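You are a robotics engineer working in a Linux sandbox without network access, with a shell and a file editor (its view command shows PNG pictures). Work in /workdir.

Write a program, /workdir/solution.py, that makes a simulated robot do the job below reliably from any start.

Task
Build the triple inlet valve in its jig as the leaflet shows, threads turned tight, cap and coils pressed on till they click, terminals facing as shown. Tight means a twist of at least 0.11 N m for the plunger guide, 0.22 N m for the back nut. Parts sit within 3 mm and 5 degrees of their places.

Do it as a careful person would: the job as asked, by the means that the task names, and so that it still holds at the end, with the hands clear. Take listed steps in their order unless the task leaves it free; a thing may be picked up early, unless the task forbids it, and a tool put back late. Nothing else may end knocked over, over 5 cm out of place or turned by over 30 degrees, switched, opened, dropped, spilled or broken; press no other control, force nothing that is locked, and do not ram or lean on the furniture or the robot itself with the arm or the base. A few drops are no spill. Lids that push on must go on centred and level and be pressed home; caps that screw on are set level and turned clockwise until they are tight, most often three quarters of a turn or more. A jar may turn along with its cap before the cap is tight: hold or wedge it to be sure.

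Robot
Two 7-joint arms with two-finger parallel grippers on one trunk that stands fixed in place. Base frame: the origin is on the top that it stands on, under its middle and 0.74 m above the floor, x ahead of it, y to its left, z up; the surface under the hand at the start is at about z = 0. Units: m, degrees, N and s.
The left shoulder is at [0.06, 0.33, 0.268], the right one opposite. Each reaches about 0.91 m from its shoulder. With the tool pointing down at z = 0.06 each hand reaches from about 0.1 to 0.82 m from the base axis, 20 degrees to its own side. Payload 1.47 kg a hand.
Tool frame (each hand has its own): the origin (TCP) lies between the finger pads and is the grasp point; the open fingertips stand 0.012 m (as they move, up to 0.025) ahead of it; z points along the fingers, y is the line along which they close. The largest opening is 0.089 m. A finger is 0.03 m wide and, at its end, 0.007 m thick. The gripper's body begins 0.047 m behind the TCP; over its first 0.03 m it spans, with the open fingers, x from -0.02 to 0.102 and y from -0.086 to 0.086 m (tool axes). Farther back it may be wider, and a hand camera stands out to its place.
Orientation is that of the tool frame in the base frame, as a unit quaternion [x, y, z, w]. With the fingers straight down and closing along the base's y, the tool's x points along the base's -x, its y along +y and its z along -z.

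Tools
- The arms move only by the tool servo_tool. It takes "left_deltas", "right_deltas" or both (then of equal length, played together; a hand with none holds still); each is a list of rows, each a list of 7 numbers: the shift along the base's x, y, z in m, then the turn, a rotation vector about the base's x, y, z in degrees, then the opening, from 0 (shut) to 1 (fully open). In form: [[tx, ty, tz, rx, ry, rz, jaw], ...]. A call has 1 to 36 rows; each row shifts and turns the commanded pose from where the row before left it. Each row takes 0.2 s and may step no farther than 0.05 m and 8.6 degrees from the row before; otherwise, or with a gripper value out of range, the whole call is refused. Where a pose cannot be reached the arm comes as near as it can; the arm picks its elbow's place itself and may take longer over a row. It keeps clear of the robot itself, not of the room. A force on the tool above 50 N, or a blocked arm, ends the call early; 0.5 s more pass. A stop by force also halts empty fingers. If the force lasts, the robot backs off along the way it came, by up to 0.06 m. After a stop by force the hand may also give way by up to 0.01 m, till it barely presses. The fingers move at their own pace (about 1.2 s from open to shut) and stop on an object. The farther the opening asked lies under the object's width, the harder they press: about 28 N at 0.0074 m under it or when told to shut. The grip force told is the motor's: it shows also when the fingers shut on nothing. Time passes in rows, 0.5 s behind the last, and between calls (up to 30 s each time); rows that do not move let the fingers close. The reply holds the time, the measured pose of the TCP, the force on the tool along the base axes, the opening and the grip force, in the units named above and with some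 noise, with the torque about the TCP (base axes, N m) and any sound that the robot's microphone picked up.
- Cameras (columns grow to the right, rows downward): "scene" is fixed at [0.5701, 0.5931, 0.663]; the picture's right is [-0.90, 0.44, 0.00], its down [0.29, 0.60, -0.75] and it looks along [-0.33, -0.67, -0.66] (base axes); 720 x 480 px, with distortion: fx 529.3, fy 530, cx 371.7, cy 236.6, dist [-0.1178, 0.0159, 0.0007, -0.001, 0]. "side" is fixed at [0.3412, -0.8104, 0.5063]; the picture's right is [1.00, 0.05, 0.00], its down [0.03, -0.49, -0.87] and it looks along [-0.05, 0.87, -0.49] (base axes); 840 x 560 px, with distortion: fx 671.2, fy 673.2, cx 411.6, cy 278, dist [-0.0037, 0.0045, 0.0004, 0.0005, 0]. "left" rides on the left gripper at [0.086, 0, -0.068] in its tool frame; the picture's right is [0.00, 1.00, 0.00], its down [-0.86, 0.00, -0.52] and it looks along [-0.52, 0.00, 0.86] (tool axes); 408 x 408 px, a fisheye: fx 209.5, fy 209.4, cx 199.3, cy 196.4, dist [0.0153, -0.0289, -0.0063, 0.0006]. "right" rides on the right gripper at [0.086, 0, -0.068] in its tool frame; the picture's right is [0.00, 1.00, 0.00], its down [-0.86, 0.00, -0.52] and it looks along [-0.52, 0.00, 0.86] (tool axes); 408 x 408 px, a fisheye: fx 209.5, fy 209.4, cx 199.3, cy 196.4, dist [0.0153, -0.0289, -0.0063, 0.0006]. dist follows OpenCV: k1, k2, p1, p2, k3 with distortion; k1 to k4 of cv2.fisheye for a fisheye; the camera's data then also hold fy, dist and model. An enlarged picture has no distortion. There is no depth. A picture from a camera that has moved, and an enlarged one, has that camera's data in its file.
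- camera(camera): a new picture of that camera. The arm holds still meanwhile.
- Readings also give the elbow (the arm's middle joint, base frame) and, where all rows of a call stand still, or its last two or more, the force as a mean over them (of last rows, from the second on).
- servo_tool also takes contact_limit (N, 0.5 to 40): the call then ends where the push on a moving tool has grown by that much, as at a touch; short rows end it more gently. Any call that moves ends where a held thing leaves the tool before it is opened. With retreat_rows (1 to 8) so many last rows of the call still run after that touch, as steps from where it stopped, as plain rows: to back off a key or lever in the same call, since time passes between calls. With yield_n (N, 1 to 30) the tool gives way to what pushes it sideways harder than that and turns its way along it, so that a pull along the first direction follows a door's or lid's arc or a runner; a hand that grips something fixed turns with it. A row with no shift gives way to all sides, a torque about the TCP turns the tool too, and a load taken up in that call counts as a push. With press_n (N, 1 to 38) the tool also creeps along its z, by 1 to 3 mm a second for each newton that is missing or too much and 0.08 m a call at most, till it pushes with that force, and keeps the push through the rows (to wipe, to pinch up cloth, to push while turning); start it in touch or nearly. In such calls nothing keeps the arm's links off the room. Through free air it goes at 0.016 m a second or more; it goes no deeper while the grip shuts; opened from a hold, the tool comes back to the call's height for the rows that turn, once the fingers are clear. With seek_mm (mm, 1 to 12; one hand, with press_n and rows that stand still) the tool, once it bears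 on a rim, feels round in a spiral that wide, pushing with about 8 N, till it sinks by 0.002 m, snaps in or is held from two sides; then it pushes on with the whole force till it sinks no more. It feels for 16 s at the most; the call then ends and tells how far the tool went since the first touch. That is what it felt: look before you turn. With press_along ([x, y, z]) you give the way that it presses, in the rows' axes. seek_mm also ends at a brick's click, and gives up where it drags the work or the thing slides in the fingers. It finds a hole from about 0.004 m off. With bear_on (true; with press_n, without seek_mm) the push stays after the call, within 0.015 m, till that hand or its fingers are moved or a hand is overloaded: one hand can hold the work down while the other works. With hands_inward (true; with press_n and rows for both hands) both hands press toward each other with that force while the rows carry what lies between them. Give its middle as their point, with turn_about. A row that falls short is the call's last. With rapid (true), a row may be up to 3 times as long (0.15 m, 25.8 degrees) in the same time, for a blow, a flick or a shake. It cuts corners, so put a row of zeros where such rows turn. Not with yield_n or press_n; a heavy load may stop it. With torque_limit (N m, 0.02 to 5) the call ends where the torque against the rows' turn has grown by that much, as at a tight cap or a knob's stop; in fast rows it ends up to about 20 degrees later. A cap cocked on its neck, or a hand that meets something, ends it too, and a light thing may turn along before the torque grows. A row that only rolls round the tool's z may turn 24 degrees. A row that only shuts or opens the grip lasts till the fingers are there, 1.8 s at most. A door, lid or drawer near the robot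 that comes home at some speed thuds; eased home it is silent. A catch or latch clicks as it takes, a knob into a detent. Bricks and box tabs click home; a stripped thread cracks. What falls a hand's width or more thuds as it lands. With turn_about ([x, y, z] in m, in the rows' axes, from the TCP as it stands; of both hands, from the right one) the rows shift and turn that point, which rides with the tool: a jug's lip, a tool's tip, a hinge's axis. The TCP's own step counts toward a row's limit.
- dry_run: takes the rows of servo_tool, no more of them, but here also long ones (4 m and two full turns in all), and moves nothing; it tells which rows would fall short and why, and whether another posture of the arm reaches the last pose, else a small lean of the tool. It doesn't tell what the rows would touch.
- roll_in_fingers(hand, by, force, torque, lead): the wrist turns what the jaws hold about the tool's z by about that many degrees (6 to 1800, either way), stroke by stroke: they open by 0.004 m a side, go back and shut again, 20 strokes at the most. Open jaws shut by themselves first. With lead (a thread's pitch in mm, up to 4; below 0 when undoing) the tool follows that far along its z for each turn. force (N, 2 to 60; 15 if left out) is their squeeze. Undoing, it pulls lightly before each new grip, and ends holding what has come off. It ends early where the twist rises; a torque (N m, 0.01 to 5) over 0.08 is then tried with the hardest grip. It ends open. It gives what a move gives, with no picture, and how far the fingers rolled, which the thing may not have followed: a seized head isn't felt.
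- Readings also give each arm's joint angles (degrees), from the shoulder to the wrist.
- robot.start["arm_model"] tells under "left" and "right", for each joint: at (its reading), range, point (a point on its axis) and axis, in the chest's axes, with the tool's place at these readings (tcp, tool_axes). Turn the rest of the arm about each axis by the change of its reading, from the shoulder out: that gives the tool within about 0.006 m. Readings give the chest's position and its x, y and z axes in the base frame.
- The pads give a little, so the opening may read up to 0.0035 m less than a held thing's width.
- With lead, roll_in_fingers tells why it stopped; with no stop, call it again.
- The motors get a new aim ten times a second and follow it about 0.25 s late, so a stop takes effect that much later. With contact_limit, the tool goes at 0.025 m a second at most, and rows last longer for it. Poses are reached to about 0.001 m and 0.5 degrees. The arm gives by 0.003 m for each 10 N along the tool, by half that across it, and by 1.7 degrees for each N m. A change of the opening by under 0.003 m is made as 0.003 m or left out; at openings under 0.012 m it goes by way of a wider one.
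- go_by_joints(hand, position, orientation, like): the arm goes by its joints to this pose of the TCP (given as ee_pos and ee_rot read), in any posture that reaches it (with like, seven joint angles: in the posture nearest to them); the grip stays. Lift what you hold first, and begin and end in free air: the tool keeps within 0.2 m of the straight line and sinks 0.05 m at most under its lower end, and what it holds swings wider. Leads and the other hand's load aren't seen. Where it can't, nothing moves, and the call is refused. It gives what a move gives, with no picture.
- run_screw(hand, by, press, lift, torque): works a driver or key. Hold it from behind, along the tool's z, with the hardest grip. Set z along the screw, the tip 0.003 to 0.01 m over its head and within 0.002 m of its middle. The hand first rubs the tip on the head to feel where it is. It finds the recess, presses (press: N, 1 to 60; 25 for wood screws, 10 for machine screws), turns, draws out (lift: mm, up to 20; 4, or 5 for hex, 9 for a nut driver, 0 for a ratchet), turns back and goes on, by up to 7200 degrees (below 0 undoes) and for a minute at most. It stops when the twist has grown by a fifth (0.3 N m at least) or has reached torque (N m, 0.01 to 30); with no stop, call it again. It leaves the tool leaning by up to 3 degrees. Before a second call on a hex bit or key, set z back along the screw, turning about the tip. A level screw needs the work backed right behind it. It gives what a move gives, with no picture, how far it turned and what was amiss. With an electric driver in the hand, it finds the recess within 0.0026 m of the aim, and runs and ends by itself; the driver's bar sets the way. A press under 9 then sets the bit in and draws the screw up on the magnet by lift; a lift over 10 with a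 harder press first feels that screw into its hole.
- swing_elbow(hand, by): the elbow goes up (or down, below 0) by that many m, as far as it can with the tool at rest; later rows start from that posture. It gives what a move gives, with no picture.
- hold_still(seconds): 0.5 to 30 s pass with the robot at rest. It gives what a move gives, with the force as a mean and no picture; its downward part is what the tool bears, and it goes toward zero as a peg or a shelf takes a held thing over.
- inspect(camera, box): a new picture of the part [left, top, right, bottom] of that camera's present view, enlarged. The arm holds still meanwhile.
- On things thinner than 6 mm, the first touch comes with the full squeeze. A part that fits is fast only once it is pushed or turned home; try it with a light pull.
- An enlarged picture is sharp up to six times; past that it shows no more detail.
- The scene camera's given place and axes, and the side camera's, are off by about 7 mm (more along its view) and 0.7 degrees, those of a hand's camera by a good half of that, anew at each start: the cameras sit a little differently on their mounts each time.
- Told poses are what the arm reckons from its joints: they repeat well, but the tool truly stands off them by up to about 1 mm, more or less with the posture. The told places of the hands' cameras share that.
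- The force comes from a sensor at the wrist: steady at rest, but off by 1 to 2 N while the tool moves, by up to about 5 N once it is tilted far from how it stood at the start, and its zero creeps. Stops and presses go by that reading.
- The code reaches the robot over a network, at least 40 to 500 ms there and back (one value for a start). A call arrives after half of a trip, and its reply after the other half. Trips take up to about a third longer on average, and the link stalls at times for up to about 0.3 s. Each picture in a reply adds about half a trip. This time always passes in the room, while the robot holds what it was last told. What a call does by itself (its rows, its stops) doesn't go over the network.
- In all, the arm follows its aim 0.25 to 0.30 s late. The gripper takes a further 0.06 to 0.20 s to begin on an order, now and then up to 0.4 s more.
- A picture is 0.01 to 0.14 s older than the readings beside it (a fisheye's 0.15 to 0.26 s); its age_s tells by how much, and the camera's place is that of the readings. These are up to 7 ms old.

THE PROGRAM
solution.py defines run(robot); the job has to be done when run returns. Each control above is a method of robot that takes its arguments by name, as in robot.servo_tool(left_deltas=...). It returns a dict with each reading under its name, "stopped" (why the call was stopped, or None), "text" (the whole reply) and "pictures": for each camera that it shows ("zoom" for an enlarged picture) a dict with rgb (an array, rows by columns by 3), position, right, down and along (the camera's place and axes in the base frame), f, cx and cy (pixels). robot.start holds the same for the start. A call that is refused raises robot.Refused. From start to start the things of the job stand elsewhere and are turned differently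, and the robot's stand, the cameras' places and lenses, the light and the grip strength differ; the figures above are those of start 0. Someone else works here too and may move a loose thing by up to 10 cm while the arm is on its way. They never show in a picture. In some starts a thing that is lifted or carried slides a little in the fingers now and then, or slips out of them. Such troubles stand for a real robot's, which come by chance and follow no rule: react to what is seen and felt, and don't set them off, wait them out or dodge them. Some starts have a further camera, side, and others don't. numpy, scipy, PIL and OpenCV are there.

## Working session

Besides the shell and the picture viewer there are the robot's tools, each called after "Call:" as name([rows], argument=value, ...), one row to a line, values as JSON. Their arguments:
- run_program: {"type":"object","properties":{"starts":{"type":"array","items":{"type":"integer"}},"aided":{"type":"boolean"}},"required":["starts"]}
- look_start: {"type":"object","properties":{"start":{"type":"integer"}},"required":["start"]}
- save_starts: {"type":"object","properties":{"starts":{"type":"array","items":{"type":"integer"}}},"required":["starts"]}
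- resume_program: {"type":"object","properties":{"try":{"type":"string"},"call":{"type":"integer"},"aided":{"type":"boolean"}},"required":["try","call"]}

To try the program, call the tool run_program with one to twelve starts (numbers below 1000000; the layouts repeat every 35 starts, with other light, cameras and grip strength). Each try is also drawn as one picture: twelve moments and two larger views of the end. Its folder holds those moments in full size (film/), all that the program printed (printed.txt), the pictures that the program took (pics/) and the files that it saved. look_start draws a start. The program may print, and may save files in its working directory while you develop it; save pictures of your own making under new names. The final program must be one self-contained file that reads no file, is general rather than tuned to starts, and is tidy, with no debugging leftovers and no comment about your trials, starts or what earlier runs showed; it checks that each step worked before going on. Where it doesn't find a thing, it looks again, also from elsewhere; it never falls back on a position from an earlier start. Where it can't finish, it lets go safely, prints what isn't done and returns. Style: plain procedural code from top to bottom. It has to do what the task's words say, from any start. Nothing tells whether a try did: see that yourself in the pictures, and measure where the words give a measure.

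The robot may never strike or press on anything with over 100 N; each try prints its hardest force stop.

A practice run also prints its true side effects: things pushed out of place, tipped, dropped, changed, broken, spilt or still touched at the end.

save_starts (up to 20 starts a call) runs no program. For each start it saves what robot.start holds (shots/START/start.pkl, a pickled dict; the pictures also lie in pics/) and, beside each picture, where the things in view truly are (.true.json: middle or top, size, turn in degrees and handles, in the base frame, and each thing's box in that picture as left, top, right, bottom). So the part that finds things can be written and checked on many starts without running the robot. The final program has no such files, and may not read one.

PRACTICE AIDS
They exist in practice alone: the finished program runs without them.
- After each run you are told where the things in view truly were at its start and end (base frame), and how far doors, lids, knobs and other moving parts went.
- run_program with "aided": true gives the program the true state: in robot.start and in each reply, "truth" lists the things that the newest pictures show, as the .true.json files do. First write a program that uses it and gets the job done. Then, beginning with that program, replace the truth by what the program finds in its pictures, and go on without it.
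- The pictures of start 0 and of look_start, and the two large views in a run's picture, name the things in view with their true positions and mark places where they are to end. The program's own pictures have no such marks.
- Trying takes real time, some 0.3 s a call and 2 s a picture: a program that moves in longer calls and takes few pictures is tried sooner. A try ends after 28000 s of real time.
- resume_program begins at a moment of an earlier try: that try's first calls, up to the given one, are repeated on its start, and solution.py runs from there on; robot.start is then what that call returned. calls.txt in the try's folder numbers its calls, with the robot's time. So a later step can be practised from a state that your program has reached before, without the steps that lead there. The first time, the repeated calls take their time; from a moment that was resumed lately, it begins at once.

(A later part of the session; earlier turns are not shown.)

```bash
cd /workdir; cat src/j_mount.py src/g_survey.py
```

```text
# ---------------------------------------------------------------- mounting

ANY_YAW = range(0, 360, 15)
# Heights of a part's foot in the body's frame (the body's own in the jig's). seat: when home; entry: where it first
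# meets the valve; engaged: under which it has found its way in; lowest: how far the fingers take it.
# twist: what it is tightened to, in N m; soft: it bears only a light push.
PLACES = {
    'body': dict(seat=8, entry=30, engaged=10, lowest=6, yaws=[0]),
    'bracket': dict(seat=37.1, entry=54.7, engaged=39, lowest=35, yaws=[0, 180]),
    'nut': dict(seat=46.2, entry=61.7, engaged=55, lowest=48, yaws=ANY_YAW, twist=0.3),
    'limiter': dict(seat=36.2, entry=61.7, engaged=59.5, lowest=57.8, yaws=ANY_YAW),
    'filter': dict(seat=47.2, entry=61.7, engaged=58, lowest=55.3, yaws=ANY_YAW),
    'cap': dict(seat=56.8, entry=61.7, engaged=58, lowest=54, yaws=ANY_YAW, clicks=True),
    'diaphragm': dict(seat=36.2, entry=41.8, engaged=38.5, lowest=35.8, yaws=ANY_YAW, soft=True),
    'plunger': dict(seat=42.7, entry=49.2, engaged=45.5, lowest=42, yaws=ANY_YAW, soft=True),
    'guide': dict(seat=34, entry=72.6, engaged=41, lowest=34, yaws=ANY_YAW, twist=0.16),
    'coil': dict(seat=52, entry=81, engaged=60, lowest=50, yaws=[0], clicks=True),
}
STROKE, PITCH = 120, 2.0
STEPS = [('body', (0, 0))] + [(kind, (INLET, 0)) for kind in ('bracket', 'nut', 'limiter', 'filter', 'cap')] + [
    (kind, (0, y)) for kind in ('diaphragm', 'plunger', 'guide', 'coil') for y in CUPS]


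def base_of(kind):
    return all_of('jig' if kind == 'body' else 'body', loose=False)[0]


def sight_base(hand, base, spot):
    """Fits the jig or the body afresh, as this hand sees it now."""
    pic, held = close_up(hand, apply(base['pose'], (*spot, 36)), 95 if base['kind'] == 'jig' else 55), ARM[hand]['held']
    hidden = blockers_in(pic, base) + ([(MODELS[held['kind']], pic['tool'] @ held['in_hand'])] if held else [])
    T, share, _ = fit(MODELS[base['kind']], base['pose'], [pic], (1.5, 1.5, 0, 0, 0, 0.3), [hidden], start=1.0)
    if share < 0.25:
        raise Setback('the %s cannot be made out' % base['kind'])
    for thing in THINGS:
        if thing is not base and thing['kind'] in PLACES and not thing['loose']:
            thing['pose'] = T @ inverse(base['pose']) @ thing['pose']
    base['pose'] = T


def tips_at(seat, height, width, rotation):
    """The tool pose that has its fingertips this high over a seat."""
    return pose(seat[:3, 3] + UP * (height + tip_ahead(width)), rotation)


def lower_onto(hand, base, spot, facing):
    """Carries the held part over its place and lowers it till it is engaged."""
    arm, held = ARM[hand], ARM[hand]['held']
    place = PLACES[held['kind']]

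    def tool_at(height):
        return base['pose'] @ pose((*spot, height), facing) @ inverse(held['in_hand'])

    def foot():
        return (inverse(base['pose']) @ arm['pose'] @ held['in_hand'])[2, 3]

    travel(hand, tool_at(place['entry'] + 35))
    if has_slid(hand):
        if tool_at(0)[2, 2] > -0.97:
            raise Setback('the %s has turned in the fingers' % held['kind'])
        move(hand, [tool_at(place['entry'] + 35)], rest=3)
    sight_base(hand, base, spot)
    LINK['clicked'] = False
    for height, step in ((place['entry'] + 12, 15), (place['entry'] + 3, 5)):
        if move(hand, [tool_at(height)], step=step)['stopped'] or not grips_it(hand):
            raise Setback('the %s did not get down to its place' % held['kind'])
    move(hand, [tool_at(place['lowest'])], step=3, contact_limit=3 if 'soft' in place else 4)
    if foot() > place['engaged'] and grips_it(hand):
        play(hand, still(hand, 3), press_n=4 if 'soft' in place else 9, seek_mm=3, press_along=[0, 0, -1])
    if foot() > place['engaged'] + 3 * ('clicks' in place) or not grips_it(hand):
        raise Setback('the %s did not go into its place' % held['kind'])


def press_till_click(hand):
    for force in (14, 24, 31, 37):
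        if not LINK['clicked']:
            play(hand, still(hand, 8), press_n=force, press_along=[0, 0, -1])
    return LINK['clicked']


def insert(thing, spot):
    """Puts a loose part into its place and lets go; one that slips out right over its place may have got there too."""
    kind = thing['kind']
    place, base = PLACES[kind], base_of(kind)
    goals = [base['pose'] @ pose((*spot, max(place['seat'], place['lowest'])), turn(z=yaw)) for yaw in place['yaws']]
    hand, goal = fetch(thing, goals, range(-STROKE // 2, STROKE // 2 + 1, 30) if 'twist' in place else (0,))
    arm, facing = ARM[hand], (inverse(base['pose']) @ goal)[:3, :3]
    try:
        lower_onto(hand, base, spot, facing)
    except Setback:
        if grips_it(hand) or norm((arm['pose'] @ arm['held']['in_hand'] - goal)[:2, 3]) > 10:
            raise
    guided = grips_it(hand)
    fast = guided and press_till_click(hand) if 'clicks' in place else 'twist' not in place and kind != 'diaphragm'
    thing = let_go(hand, base['pose'] @ pose((*spot, place['seat']), facing))
    thing.update(loose=False, hand=hand, rotation=down(yaw_of(arm['pose'])), guided=guided, fast=fast, done=False)
    return thing


def sight_seat(thing, base, spot):
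    """Where a part really stands in its place; if it is not to be seen there from three sides, it counts as lost."""
    kind, hand, place, grip = thing['kind'], thing['hand'], PLACES[thing['kind']], GRIPS[thing['kind']][0]
    gripped = thing['pose'] @ pose((grip['line'][0, 0], 0, max(place['lowest'] - place['seat'], 0)))
    for twist in (0, 60, -60):
        way = way_to(hand, raised(hand, tips_at(gripped, grip['tip'] + HOVER, 0, turn(z=twist) @ thing['rotation'])))
        if way:
            follow(hand, way, 0)
            set_opening(hand, 70)
            sight_base(hand, base, spot)
            pic = close_up(hand, middle_of(thing), MODELS[kind]['radius'] + 15)
            score, T = max((locate(kind, pic, above(thing['pose'], rise), 0, thing, (0.4, 0.4, 3, 0, 0, 4))
                            for rise in (0, 3, 6, 10)), key=lambda s: s[0])
            if score > (0.42 if thing['guided'] else 0.63 if kind == 'guide' else 0.52):
                return T
    forget(thing)
    MAP['lost'].append(middle_of(thing))
    raise Setback('the %s is not in its place' % kind)


def screw_down(thing, rise):
    """Turns a part clockwise in short strokes, until it takes the twist that it is to have."""
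    hand, grip = thing['hand'], GRIPS[thing['kind']][0]
    wound_back = turn(z=STROKE / 2) @ thing['rotation']
    set_opening(hand, grip['width'] + 10)
    move(hand, [tips_at(thing['pose'], rise + grip['tip'] + 35, grip['width'], wound_back)], rest=0)
    for stroke in range(20):
        height = max(rise - stroke * PITCH * STROKE / 360, 0) + grip['tip']
        if move(hand, [tips_at(thing['pose'], height, grip['width'], wound_back)], step=7, rest=0)['stopped']:
            raise Setback('the fingers cannot get round the %s' % thing['kind'])
        reply = LINK['robot'].roll_in_fingers(hand=hand, by=STROKE, force=25, torque=PLACES[thing['kind']]['twist'], lead=PITCH)
        if 'torque asked' in note(reply)['text']:
            return True
    return False


def press_on_top(thing, rise):
    """Pushes a part down with the fingertips; on a coil they stand astride the guide."""
    kind, hand = thing['kind'], thing['hand']
    top, width = rise + MODELS[kind]['rough'][:, 2].max(), 17 if kind == 'coil' else 0
    set_opening(hand, width)
    move(hand, [tips_at(thing['pose'], top + 20, width, thing['rotation'])])
    move(hand, [tips_at(thing['pose'], top + 7, width, thing['rotation'])], step=7)
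    move(hand, [tips_at(thing['pose'], top - 4, width, thing['rotation'])], step=2, contact_limit=3)
    if 'clicks' in PLACES[kind]:
        press_till_click(hand)
    return True


def make_fast(thing, spot):
    """Screws or presses a part that stands in its place, as it needs, until a look shows it home."""
    kind, hand = thing['kind'], thing['hand']
    place, base = PLACES[kind], base_of(kind)
    park(other(hand))
    for _ in range(4):
        seen = sight_seat(thing, base, spot)
        rise = seen[2, 3] - thing['pose'][2, 3]
        if rise < 2.2 and thing['fast']:
            thing['done'] = True
            return
        if 'twist' not in place and 'clicks' not in place and kind != 'diaphragm':
            break
        thing['fast'] = (screw_down if 'twist' in place else press_on_top)(thing, max(rise, 0))
        move(hand, [above(ARM[hand]['pose'])], step=15, rest=0)
    if 'twist' not in place and 'clicks' not in place:
        thing.update(pose=seen, loose=True)
    raise Setback('the %s does not go home' % kind)

# ---------------------------------------------------------------- the first look round

DICE = np.random.default_rng(1)


def covered(hand, T, cells):
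    """Which of these points of the ground the tiles show from a tool pose."""
    eye = T @ ARM[hand]['mount']
    q, sight = apply(inverse(eye), cells), eye[:2, 3] - cells[:, :2]
    seen = (abs(q[:, 0]) < 0.5 * q[:, 2]) & (q[:, 1] > -0.72 * q[:, 2]) & (q[:, 1] < 0.24 * q[:, 2])
    for post in POSTS:
        along = np.clip(((post - cells[:, :2]) * sight).sum(1) / (sight * sight).sum(1), 0, 1)
        seen &= norm(cells[:, :2] + along[:, None] * sight - post, axis=1) > 55
    return seen


def survey(around, reach):
    """Pictures the mat within reach of a point from above, each place twice, from stations drawn afresh."""
    pics, cells = [], GROUND[::12, ::12].reshape(-1, 3)
    cells = cells[norm((cells - around)[:, :2], axis=1) < reach]
    wanted, hands = np.ones(len(cells)), HANDS if around[1] >= 0 else HANDS[::-1]
    for hand in hands:
        park(other(hand))
        set_opening(hand, FULL_OPENING)
        spots = [from_stance(hand, v) for v in DICE.uniform((-145, 200, TRAVEL_HEIGHT, -130, 0), (145, 680, TRAVEL_HEIGHT, 130, 0), (700, 5))]
        sights = np.array([covered(hand, T, cells) for T in spots], float)
        mine = (cells[:, 1] * SIDE_OF[hand] > -60) | (hand == hands[-1] or reach < 300)
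        for _ in range(40):
            on_mat = ndimage.maximum_filter(MAP['bare'], 15) & MAP['bench']
            worth = sights @ (wanted * mine * on_mat[tuple(np.array(map_cells(cells)) // CELL)])
            effort = [norm((stance(hand, T) - stance(hand, ARM[hand]['pose'])) * (1, 0.2, 0, 0.5, 0)) for T in spots]
            order = np.argsort(-worth / (np.array(effort) + 150))
            k = next((k for k in order[:150] if worth[k] > min(12, 0.1 * len(cells)) and way_round(hand, spots[k])), None)
            if k is None:
                break
            way = way_to(hand, spots[k])
            if way:
                follow(hand, way, 2)
                pics += tiles(hand)
                wanted = np.where(sights[k] > 0, np.where(wanted == 1, 0.3, 0), wanted)
                note_ground(pics[-5:])
                map_clutter()
            sights[k] = 0
    return pics


def calibrate(hand):
    """Finds how the camera really sits on the hand, from views of the jig from several sides."""
    jig, arm, model = all_of('jig')[0], ARM[hand], MODELS['jig']
    aim = apply(jig['pose'], (15, 0, 20))
    park(other(hand))
    set_opening(hand, FULL_OPENING)
    pics = []
    for twist, lean, distance in ((135, 0, 215), (90, 25, 230), (45, 0, 200), (0, -12, 215), (0, 25, 200),
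                                  (-45, 0, 240), (-90, 25, 200), (-90, 0, 215), (-135, 0, 215)):
        spot = raised(hand, viewpoint(hand, aim, bearing_of(hand, aim) + twist * SIDE_OF[hand], lean, distance))
        way = comfortable(hand, spot) and way_to(hand, spot)
        if way:
            follow(hand, way, 3)
            pics.append(close_up(hand, aim, 95, suits=('large', 'small')))
    if len(pics) < 4:
        raise Setback('the %s hand cannot look at the jig' % hand)
    T, told = jig['pose'], arm['mount']
    for first in (True, False, False):
        views = []
        for pic in pics:
            pic['eye'], hidden = pic['tool'] @ arm['mount'], finger_blockers(pic)
            own = locate('jig', pic, T, 20, jig, (8, 8, 8, 0.5, 0.5, 2))[1] if first else T
            views += [(pic, *m) for m in fit(model, own, [pic], (2, 2, 2, 0.5, 0.5, 0.5), [hidden])[2]]

        def misses(x):
            mount, place = arm['mount'] @ pose(x[:3], turn(*x[3:6])), T @ pose(x[6:9], turn(z=x[9]))
            return np.concatenate([((project(dict(pic, eye=pic['tool'] @ mount), apply(place, points)) - pixels)
                                    * normals).sum(1) * weights for pic, points, pixels, normals, weights in views])

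        x = least_squares(misses, np.zeros(10), loss='soft_l1', f_scale=0.5).x
        arm['mount'], T = arm['mount'] @ pose(x[:3], turn(*x[3:6])), T @ pose(x[6:9], turn(z=x[9]))
    if np.median(abs(misses(np.zeros(10)))) > 0.5:
        arm['mount'] = told
        forget(jig)
        raise Setback('the %s camera does not make out the jig' % hand)
    jig['pose'], arm['calibrated'] = T, True
    MAP['pictures'] += pics
```

```bash
cd /workdir; cat src/b_shapes.py src/d_search.py; cat dev/st.py dev/sub.py dev/mk.py
```

```text
# ---------------------------------------------------------------- shapes of the things

AIR, DARK, GREY, LIGHT, RED, GREEN, BLUE, BRASS, METAL, PAPER = range(10)


def lathe(colour, outline, x=0.0, y=0.0):
    """A turned solid: its closed outline as (height, radius), running up the outside."""
    return dict(colour=colour, outline=np.array(outline, float), axis=np.array([x, y, 0.0]))


def rod(colour, z0, z1, r, x=0.0, y=0.0):
    return lathe(colour, [(z0, 0), (z0, r), (z1, r), (z1, 0)], x, y)


def block(colour, xs, ys, zs):
    return dict(colour=colour, low=np.array([xs[0], ys[0], zs[0]], float),
                high=np.array([xs[1], ys[1], zs[1]], float))


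CUPS = (-50.0, 0.0, 50.0)
INLET = 55.0
CUP_OUTLINE = [(0, 0), (0, 5), (1, 6), (22, 6), (22, 14.2), (23, 15.1), (34, 15.1), (34, 11.6), (41.9, 11.5),
               (41.8, 9.5), (36.2, 9.5), (36.2, 0)]
NECK_OUTLINE = [(44, 9.4), (44, 12.8), (52.9, 12.5), (61.5, 12.6), (61.7, 9.45)]
SHAPES = {
    'jig': [block(GREY, (-39.7, 84.6), (-99.6, 99.6), (0, 5.7)), block(GREY, (-14.1, 14.1), (-68, 68), (6, 30)),
            rod(GREY, 6, 30, 12, INLET), rod(AIR, 6, 29.2, 4.4, INLET), rod(AIR, 29.2, 30, 5.2, INLET)]
           + [rod(AIR, 7, 30, 6.3, 0, y) for y in CUPS],
    'stand': [block(DARK, (-18, 18), (-60, 60), (0, 12))] + [rod(AIR, 2, 12, 4.5, 0, y) for y in (-40, 0, 40)],
    'body': [lathe(LIGHT, CUP_OUTLINE, 0, y) for y in CUPS] + [rod(DARK, 35.7, 36.5, 2.85, 0, y) for y in CUPS]
            + [block(LIGHT, (-6.9, 6.9), (-50, 50), (23.3, 33)), block(LIGHT, (0, INLET), (-7.9, 7.9), (23.3, 33)),
               block(LIGHT, (INLET - 14.9, INLET + 14.9), (-14.9, 14.9), (22.5, 44)), rod(LIGHT, 0, 22.5, 4, INLET),
               lathe(LIGHT, NECK_OUTLINE, INLET)],
    'bracket': [block(BRASS, (-17.95, 17.95), (-39.95, 39.95), (7, 9)), block(BRASS, (-18, -16.1), (-40, 40), (0, 7)),
                block(BRASS, (16.1, 18), (-40, 40), (0, 7)), rod(AIR, 7, 9, 13.6),
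                rod(AIR, 7, 9, 2.5, 0, -31), rod(AIR, 7, 9, 2.5, 0, 31)],
    'nut': [lathe(DARK, [(0, 14.7), (0, 18.7), (9.3, 18.7), (9.3, 13.5), (1.2, 13.5)])],
    'limiter': [lathe(GREEN, [(0, 0), (0, 8), (1.2, 9.1), (10, 9.1), (11, 8), (11, 0)]),
                rod(DARK, 10.5, 11.1, 4.5), rod(DARK, 0, 0.5, 4.5)],
    'filter': [lathe(LIGHT, [(0, 0), (0, 7.4), (2, 9), (14, 9), (14, 0)]),
               block(LIGHT, (-6.4, 6.4), (-1.5, 1.5), (14, 23))],
    'cap': [lathe(RED, [(0, 13), (0, 15.5), (17, 15.5), (18, 14.6), (18, 0), (16, 0), (16, 13)])],
    'diaphragm': [lathe(DARK, [(0, 0), (0, 8.2), (1.2, 9.05), (4.3, 9.05), (5.2, 8), (5.2, 0)]),
                  lathe(LIGHT, [(5.2, 0), (5.2, 6.5), (13, 6.5), (12.8, 4.3), (6.8, 4.3), (6.8, 0)])],
    'plunger': [lathe(METAL, [(0, 0), (0, 3), (1, 4), (21, 4), (21, 0)]), rod(DARK, 1, 3.1, 4),
                lathe(GREY, [(21, 0), (21, 4), (22, 2.9), (22, 2.5), (29.6, 2.5), (29.6, 0)])],
    'guide': [lathe(GREY, [(0, 13.1), (0, 15.3), (16.3, 15.4), (18, 14.5), (18, 6.45), (45.8, 6.5), (47, 5.2),
                           (47, 0), (44, 0), (44, 4.5), (16, 4.5), (16, 6.8), (9, 6.8), (9, 12.5), (0.8, 12.4)])],
    'coil': [block(BLUE, (-14.9, 14.8), (-14, 14), (2, 24.8)), block(METAL, (-12, 12), (-15.5, 15.5), (0, 26.5)),
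             block(BLUE, (-19.9, -14.9), (-8.8, 8.8), (10.3, 23.4)), rod(AIR, 0, 26.5, 7.1)]
            + [block(BRASS, (-28, -19.9), (y - 0.4, y + 0.4), (13.4, 19.8)) for y in (-4, 4)],
    'column': [rod(LIGHT, 0, 11, 64), rod(LIGHT, 0, 320, 48), block(LIGHT, (-110, 0), (-16, 16), (0, 70))],
    'mast': [rod(GREY, 0, 48, 51), block(DARK, (-35, 35), (-36, 36), (0, 88))],
    'boom': [block(DARK, (-90, 73), (-28, 28), (88, 107)), rod(DARK, 88, 118, 31, -90)]
            + [block(DARK, (-45 - 20 * k, 15 - 20 * k), (-19, 19), (107 + 77 * k, 184 + 77 * k)) for k in range(5)],
    'finger': [block(DARK, (-15.5, 15.5), (0.4, 7), (-41, 0)), block(DARK, (-9, 9), (7, 13.5), (-55, -8)),
               block(DARK, (-15.5, 15.5), (3, 24), (-60, -38)), block(DARK, (-14, 14), (12, 50), (-80, -52))],
}


def edges_of_lathe(solid, step):
    """Rows of (point, normal of one face, normal of the other, is it a crease)."""
    outline, rows = solid['outline'], []
    sides = np.roll(outline, -1, 0) - outline
    faces = unit(np.c_[-sides[:, 1], sides[:, 0] * (-1 if solid['colour'] == AIR else 1)])

    def swept(zr, angles):
        return np.c_[zr[1] * np.cos(angles), zr[1] * np.sin(angles), np.full(len(angles), zr[0])]

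    for k, corner in enumerate(outline):
        if corner[1] > 0:
            a = np.linspace(0, 2 * np.pi, max(20, int(6.3 * corner[1] / step)), endpoint=False)
            rows.append(np.c_[swept(corner, a) + solid['axis'], swept(faces[k - 1], a), swept(faces[k], a),
                              np.ones(len(a))])
        if corner[1] > 0 and faces[k, 1] > 0.9 and sides[k, 0] > 1.5:
            a, count = np.radians(np.arange(0, 360, 6.0)), int(sides[k, 0] / step) + 1
            for t in (np.arange(count) + 0.5) / count:
                rows.append(np.c_[swept(corner + t * sides[k], a) + solid['axis'], swept(faces[k], a - np.pi / 60),
                                  swept(faces[k], a + np.pi / 60), np.zeros(len(a))])
    return np.vstack(rows)


def edges_of_block(solid, step):
    ends, rows = (solid['low'], solid['high']), []
    for along, b, c in ((0, 1, 2), (1, 2, 0), (2, 0, 1)):
        count = int((ends[1][along] - ends[0][along]) / step) + 1
        for i, j in ((0, 0), (0, 1), (1, 0), (1, 1)):
            row = np.zeros((count, 10))
            row[:, along] = np.interp(np.arange(count) + 0.5, [0, count], [ends[0][along], ends[1][along]])
            row[:, b], row[:, c], row[:, 3 + b], row[:, 6 + c], row[:, 9] = ends[i][b], ends[j][c], 2 * i - 1, 2 * j - 1, 1
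            rows.append(row)
    return np.vstack(rows)


def make_model(solids):
    """Edge points for fitting, a voxel grid of colours for casting rays, and surface points for clearances."""
    def edges(step):
        return np.vstack([(edges_of_lathe if 'outline' in s else edges_of_block)(s, step) for s in solids])

    rough = edges(3.0)[:, :3]
    low, high = rough.min(0), rough.max(0)
    cell = max(0.3, norm(high - low) / 250)
    rows = edges(max(0.8, norm(high - low) / 80))
    x, y, z = np.ix_(*[np.arange(a - 1.5 * cell, b + 2 * cell, cell) for a, b in zip(low, high)])
    grid = np.zeros((x.size, y.size, z.size), np.uint8)
    for s in solids:
        if 'outline' in s:
            section, zoom = np.zeros((800, 800), bool), 790 / s['outline'].max()
            cv2.fillPoly(section.view(np.uint8), [np.int32(s['outline'][:, ::-1] * zoom)], 1)
            r = np.hypot(x - s['axis'][0], y - s['axis'][1])
            inside = (z >= 0) & section[np.int32(np.clip(z * zoom, 0, 799)), np.int32(np.minimum(r * zoom, 799))]
        else:
            inside = ((x >= s['low'][0]) & (x <= s['high'][0]) & (y >= s['low'][1]) & (y <= s['high'][1])
                      & (z >= s['low'][2]) & (z <= s['high'][2]))
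        grid[inside] = s['colour']
    middle, stride = (low + high) / 2, max(1, int(0.9 / cell))
    filled = grid[::stride, ::stride, ::stride] > 0
    skin = np.argwhere(filled & ~ndimage.binary_erosion(filled)) * stride * cell + low - 1.5 * cell
    return dict(points=rows[:, :3], n1=rows[:, 3:6], n2=rows[:, 6:9], crease=rows[:, 9] > 0, grid=grid, cell=cell,
                corner=low - 2 * cell, middle=middle, radius=norm(rows[:, :3] - middle, axis=1).max(),
                rough=rough[::max(1, len(rough) // 600)], skin=skin)


MODELS = {kind: make_model(solids) for kind, solids in SHAPES.items()}


def colour_at(model, points):
    index = np.clip((points - model['corner']) / model['cell'], 0, np.array(model['grid'].shape) - 1).astype(int)
    return model['grid'][index[..., 0], index[..., 1], index[..., 2]]


def cast(model, starts, directions):
    """The colour that each ray meets first; all in the model's own frame."""
    middle = ((model['middle'] - starts) * directions).sum(-1)
    t = np.maximum(middle - model['radius'], 0)[:, None] + np.arange(0, 2 * model['radius'], 2.5 * model['cell'])
    met = colour_at(model, starts[..., None, :] + t[..., None] * directions[:, None])
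    return met[np.arange(len(met)), (met > 0).argmax(1)]



# ---------------------------------------------------------------- searching the bench

MAP_CORNER, MAP_SIZE, CELL = np.array([-300.0, -900.0]), (1200, 1800), 2
GROUND = np.stack(np.meshgrid(*[a + np.arange(0, n, CELL) for a, n in zip(MAP_CORNER, MAP_SIZE)], [0], indexing='ij'), -1)[:, :, 0]
SIDE, BACK, LEANING = (1, 0, 0), (0, 0, -1), (0.96, 0, -0.28)
# count: how many the job has; patches: what gives it away, each a radius and the colours at some heights; spin: the yaw
# after which it looks the same (0 if round); rests and odd: its own directions that point up as it lies, or after a fall.
LOOKS = {
    'jig': dict(count=1, patches=[(60, {6: GREY})], spin=360, rests=[UP], odd=[]),
    'body': dict(count=1, patches=[(40, {33: LIGHT})], spin=360, rests=[UP], odd=[]),
    'stand': dict(count=1, patches=[(30, {12: DARK})], spin=180, rests=[UP], odd=[]),
    'bracket': dict(count=1, patches=[(28, {9: BRASS})], spin=180, rests=[UP], odd=[BACK, SIDE]),
    'coil': dict(count=3, patches=[(16, {16: BLUE})], spin=360, rests=[UP], odd=[BACK, (-1, 0, 0), (0, 1, 0), (0, -1, 0)]),
    'cap': dict(count=1, patches=[(15, {15: RED})], spin=0, rests=[UP], odd=[BACK, SIDE]),
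    'limiter': dict(count=1, patches=[(9, {10: GREEN})], spin=0, rests=[UP], odd=[SIDE]),
    'nut': dict(count=1, patches=[(20, {7: DARK})], spin=0, rests=[UP], odd=[SIDE]),
    'guide': dict(count=3, patches=[(15, {15: GREY})], spin=0, rests=[UP, SIDE, LEANING], odd=[]),
    'filter': dict(count=1, patches=[(9, {12: LIGHT})], spin=180, rests=[UP], odd=[SIDE, (0, 1, 0), (0.7, 0.7, 0), (0.7, -0.7, 0)]),
    'diaphragm': dict(count=3, patches=[(10, {6: METAL})], spin=0, rests=[UP], odd=[BACK, SIDE, LEANING]),
    'plunger': dict(count=3, spin=0, rests=[UP, SIDE], odd=[],
                    patches=[(3, {8: METAL, 24: GREY}), (5, {5: GREY}), (3, {8: METAL, 24: METAL}), (5, {9: METAL})]),
}
SMALL_PARTS = [kind for kind in LOOKS if kind not in ('jig', 'body', 'stand')]
LIKELY, SURE = 0.56, 0.66
THINGS = []  # all that is known to be on the bench: kind, pose, score and whether it is loose


def middle_of(thing):
    return apply(thing['pose'], MODELS[thing['kind']]['middle'])


def all_of(kind, loose=None):
    return [t for t in THINGS if t['kind'] == kind and loose in (None, t['loose'])]


def forget(thing):
    THINGS[:] = [t for t in THINGS if t is not thing]


def map_cells(points):
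    cells = np.clip(points[..., :2] - MAP_CORNER, 0, np.array(MAP_SIZE) - 1).astype(int)
    return cells[..., 0], cells[..., 1]


def heights_of(things):
    heights = np.zeros(MAP_SIZE, np.float32)
    for thing in things:
        skin = apply(thing['pose'], MODELS[thing['kind']]['skin'])
        np.maximum.at(heights, map_cells(skin), np.float32(skin[:, 2]))
    return heights


def disc(radius):
    return cv2.getStructuringElement(cv2.MORPH_ELLIPSE, (2 * radius + 1, 2 * radius + 1))


def floor_at(point):
    """The height of what a loose thing stands on there: the mat or the jig's plate."""
    for jig in all_of('jig'):
        plate, local = SHAPES['jig'][0], apply(inverse(jig['pose']), point)
        if (local[:2] > plate['low'][:2]).all() and (local[:2] < plate['high'][:2]).all():
            return plate['high'][2]
    return 0.0


def resting(kind, rotation, over):
    """The pose of a thing so turned, with its middle over a point and its lowest point on the floor there."""
    lowest = (MODELS[kind]['rough'] @ rotation[2]).min()
    return pose(np.r_[over[:2] - (rotation @ MODELS[kind]['middle'])[:2], floor_at(over) * (kind != 'jig') - lowest], rotation)


def rest_turns(kind, up):
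    step = np.clip(np.round(300 / MODELS[kind]['radius']), 5, 15)
    tipped = Rotation.align_vectors([UP], [up])[0].as_matrix()
    return [turn(z=yaw) @ tipped for yaw in np.arange(0, (LOOKS[kind]['spin'] or 1) if abs(up[2]) == 1 else 360, step)]


def small_for(kind, pic, point):
    """The picture at the scale that suits a search for this kind of thing."""
    level = round(2 * np.log2(min(1.0, mm_per_pixel(pic, point) * 26 / MODELS[kind]['radius'])))
    if pic.get('level') != level:
        pic.update(level=level, small=reduced(pic, 2 ** (level / 2)))
    return dict(pic['small'], eye=pic['eye'])


def finger_blockers(pic):
    return [(MODELS['finger'], pic['tool'] @ pose((0, side * pic['width'] / 2, tip_ahead(pic['width'])), turn(z=90 - 90 * side)))
            for side in (1, -1)]


def blockers_in(pic, but=None):
    """What may hide a thing in this picture: the hand's own fingers and the other things."""
    return finger_blockers(pic) + [(MODELS[t['kind']], t['pose']) for t in THINGS if t['score'] > LIKELY + 0.04 and t is not but]


def locate(kind, pic, guess, reach, but=None, slack=(3, 3, 0, 0, 0, 8)):
    """Looks for a thing within reach of a guessed pose; gives a score from 0 to 1 and its pose."""
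    model, hidden = MODELS[kind], [blockers_in(pic, but)]
    small = [small_for(kind, pic, apply(guess, model['middle']))]
    if not LOOKS[kind]['spin'] and abs(guess[2, 2]) > 0.9:
        slack = (*slack[:5], 0)
    if reach:
        guess = slide(model, guess, small, reach, hidden)[1]
    T, share, _ = fit(model, guess, [pic], slack, hidden, start=max(1.0, model['radius'] / 15))
    return 0.75 * slide(model, T, small, 0, hidden)[0] + 0.25 * share, T


def search(kind, pics, near, reach, odd=False, but=None):
    """The best of all the ways in which a thing of this kind may lie near a point, in one and the same place
    in all the pictures. A mostly hidden finding counts for less."""
    model, found, play = MODELS[kind], [(0.0, pose(near))], max(1.0, MODELS[kind]['radius'] / 20)
    smalls, hidden = [small_for(kind, pic, near) for pic in pics], [blockers_in(pic, but) for pic in pics]
    for ups, doubt in ((LOOKS[kind]['rests'], 0.0), (LOOKS[kind]['odd'] if odd else [], 0.02)):
        for up in ups:
            guesses, within = [resting(kind, R, near) for R in rest_turns(kind, up)], reach
            if len(guesses) > 1:
                tries = sorted((slide(model, T, smalls[:1], reach, [()]) for T in guesses), key=lambda s: -s[0])
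                guesses, within = [T for _, T in tries[:3]], 4 * play
            tries = sorted((slide(model, T, smalls, within, hidden) for T in guesses), key=lambda s: -s[0])
            for T in [T for rough, T in tries[:2] if rough > max(0.3, tries[0][0] - 0.04)]:
                finds = [locate(kind, pic, T, play, but, (play, play, 0, 0, 0, 8)) for pic in pics]
                T = pose(np.mean([T[:3, 3] for _, T in finds], 0), max(finds, key=lambda s: s[0])[1][:3, :3])
                seen = np.mean([unblocked(apply(T, model['rough'][::8]), pic['eye'][:3, 3], h).mean() for pic, h in zip(pics, hidden)])
                found.append((np.mean([score for score, _ in finds]) * min(1, 0.55 + 0.75 * seen) - doubt, T))
    return max(found, key=lambda s: s[0])


def from_above(pic, colour, level, explained=np.zeros((0, 3))):
    """A picture's map of one colour laid onto the ground's grid as if it lay at this level, and what it covers."""
    if 'colours' not in pic:
        pic['colours'] = np.uint8(255 * colour_maps(pic['rgb'])[:, ::2, ::2])
    pixels, covers = project(pic, explained), np.full_like(pic['colours'][colour], 255)
    covers[tuple(np.round(pixels[in_frame(pic, pixels)] / 2).astype(int).T[::-1])] = 0
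    covers = cv2.erode(covers, disc(2))
    lens = np.array([[pic['f'], 0, pic['centre'][0]], [0, pic['f'], pic['centre'][1]], [0, 0, 2]])
    grid = np.array([[0, CELL, MAP_CORNER[0]], [CELL, 0, MAP_CORNER[1]], [0, 0, level], [0, 0, 1]])
    laid = cv2.warpPerspective(np.dstack([pic['colours'][colour] & covers, covers]), lens @ inverse(pic['eye'])[:3] @ grid,
                               GROUND.shape[1::-1], flags=cv2.INTER_LINEAR | cv2.WARP_INVERSE_MAP)
    return np.moveaxis(laid, -1, 0) / np.float32(255)


def leads(kind, pics):
    """Unexplained places where the pictures agree on a patch of this kind's colour and size, the likeliest first."""
    explained = np.vstack([apply(t['pose'], MODELS['jig']['points'] if (kind, t['kind']) == ('plunger', 'jig')
                                 else MODELS[t['kind']]['skin'][::3]) for t in THINGS if t['score'] > LIKELY + 0.04])
    found = []
    for radius, colours in LOOKS[kind]['patches']:
        contrast = np.float32(MAP['bench'])
        for level, colour in colours.items():
            total, views = sum(from_above(pic, colour, level, explained) for pic in pics)
            near, wide = [cv2.GaussianBlur(total, (0, 0), spread / CELL) / (cv2.GaussianBlur(views, (0, 0), spread / CELL) + 0.5)
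                          for spread in (0.6 * radius, 2 * radius + 8)]
            contrast = np.minimum(contrast, near - wide)
        peaks = (contrast == ndimage.maximum_filter(contrast, radius + 6)) & (contrast > 0.02)
        found += enumerate(GROUND[peaks][np.argsort(-contrast[peaks])] + min(colours) * UP)
    places = np.array([at for _, at in sorted(found, key=lambda f: f[0])][:100])
    return [at for k, at in enumerate(places) if (norm((places[:k] - at)[:, :2], axis=1) > 5).all()]


def views_of(kind, at, pics):
    """The pictures that show a place best: whole, unhidden and from some 25 degrees off the vertical."""
    ring = at + MODELS[kind]['radius'] * 0.7 * np.array([(0, 0, 0), (1, 0, 0), (-1, 0, 0), (0, 1, 0), (0, -1, 0)])
    rated = [(in_frame(pic, project(pic, 1.7 * ring - 0.7 * at)).mean() + unblocked(ring + 3 * UP, pic['eye'][:3, 3], blockers_in(pic)).mean()
              - abs(unit(pic['eye'][:3, 3] - at)[2] - 0.9), pic) for pic in pics if in_frame(pic, project(pic, at), 8)]
    rated.sort(key=lambda r: -r[0])
    return [pic for rating, pic in rated[:5 if kind == 'plunger' else 3] if rating > max(1.3, rated[0][0] - 0.3)]


def add_finding(kind, score, T):
    """Keeps the better one where two findings claim the same place."""
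    new = dict(kind=kind, score=score, pose=T, loose=kind not in ('jig', 'stand'))
    rivals = [t for t in THINGS if (t['loose'] and new['loose'] or t['kind'] == kind)
              and norm((middle_of(t) - middle_of(new))[:2]) < 0.8 * min(MODELS[k]['radius'] for k in (kind, t['kind']))]
    refuted = any(k == kind and norm(at - middle_of(new)) < 12 for k, at in MAP['empty'])
    if score > (SURE if refuted else LIKELY) and all(t['score'] < min(score, SURE + 0.04) and t['loose'] == new['loose'] for t in rivals):
        for rival in rivals:
            forget(rival)
        THINGS.append(new)


def find_things(pics, kinds, odd=False):
    """Adds what the pictures show of these kinds, up to the number that the job has."""
    for kind in kinds:
        count, radius = LOOKS[kind]['count'], MODELS[kind]['radius']
        usable = [pic for pic in pics if ('large' if radius > 50 else 'small') in pic['suits']]
        for at in leads(kind, usable)[:(7 + 7 * count) * (1 + odd)]:
            if sum(t['score'] > SURE for t in all_of(kind)) >= count:
                break
            views = views_of(kind, at, usable)
            if views and all(norm((middle_of(t) - at)[:2]) > 0.8 * radius for t in all_of(kind)):
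                score, T = search(kind, views, at, min(0.8 * radius, 30), odd)
                middle = apply(T, MODELS[kind]['middle'])
                if 0.48 < score < SURE:
                    views = sorted(views_of(kind, middle, usable) or views, key=lambda pic, first=views[0]: pic is first)
                    score, T = max((score, T), search(kind, views, middle, 0.4 * radius, odd), key=lambda s: s[0])
                add_finding(kind, score, T)
        for extra in sorted(all_of(kind), key=lambda t: -t['score'])[count:]:
            forget(extra)
exec(open('/workdir/dev/lib.py').read())
import zlib,base64
def load_state(run,n):
    s=pickle.loads(zlib.decompress(base64.b85decode(open(glob.glob(f'/workdir/runs/{run}*')[0]+f'/state_{n}.txt').read().split(' ',1)[1])))
    THINGS[:]=s['things']; MAP.update(s['map'])
    for h in HANDS: ARM[h].update(s['arm'][h])
    map_clutter()
def sub(f,a,b,n=1):
    import glob
    f=glob.glob('/workdir/src/%s_*.py'%f)[0] if len(f)==1 else f
    s=open(f).read(); assert s.count(a)>=1,(f,a); assert n==0 or s.count(a)==1,('many',a); open(f,'w').write(s.replace(a,b))
# usage: mk.py [stop=N] [from=RUNDIR:step] [extra.py]
import sys,glob,ast
s=''.join(open(f).read() for f in sorted(glob.glob('/workdir/src/[a-z]_*.py')))+open('/workdir/dev/harness.py').read()
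for a in sys.argv[1:]:
    if a.startswith('stop='): s+="DEV['stop']=%d\n"%int(a[5:])
    elif a.startswith('from='):
        r,n=a[5:].split(':'); c,st=open(glob.glob(f'/workdir/runs/{r}*')[0]+f'/state_{n}.txt').read().split(' ',1); s+="DEV['state']=%r\n"%st; print('resume at call',c)
    else: s+=open(a).read()
ast.parse(s); open('/workdir/solution.py','w').write(s); print(len(s))
```

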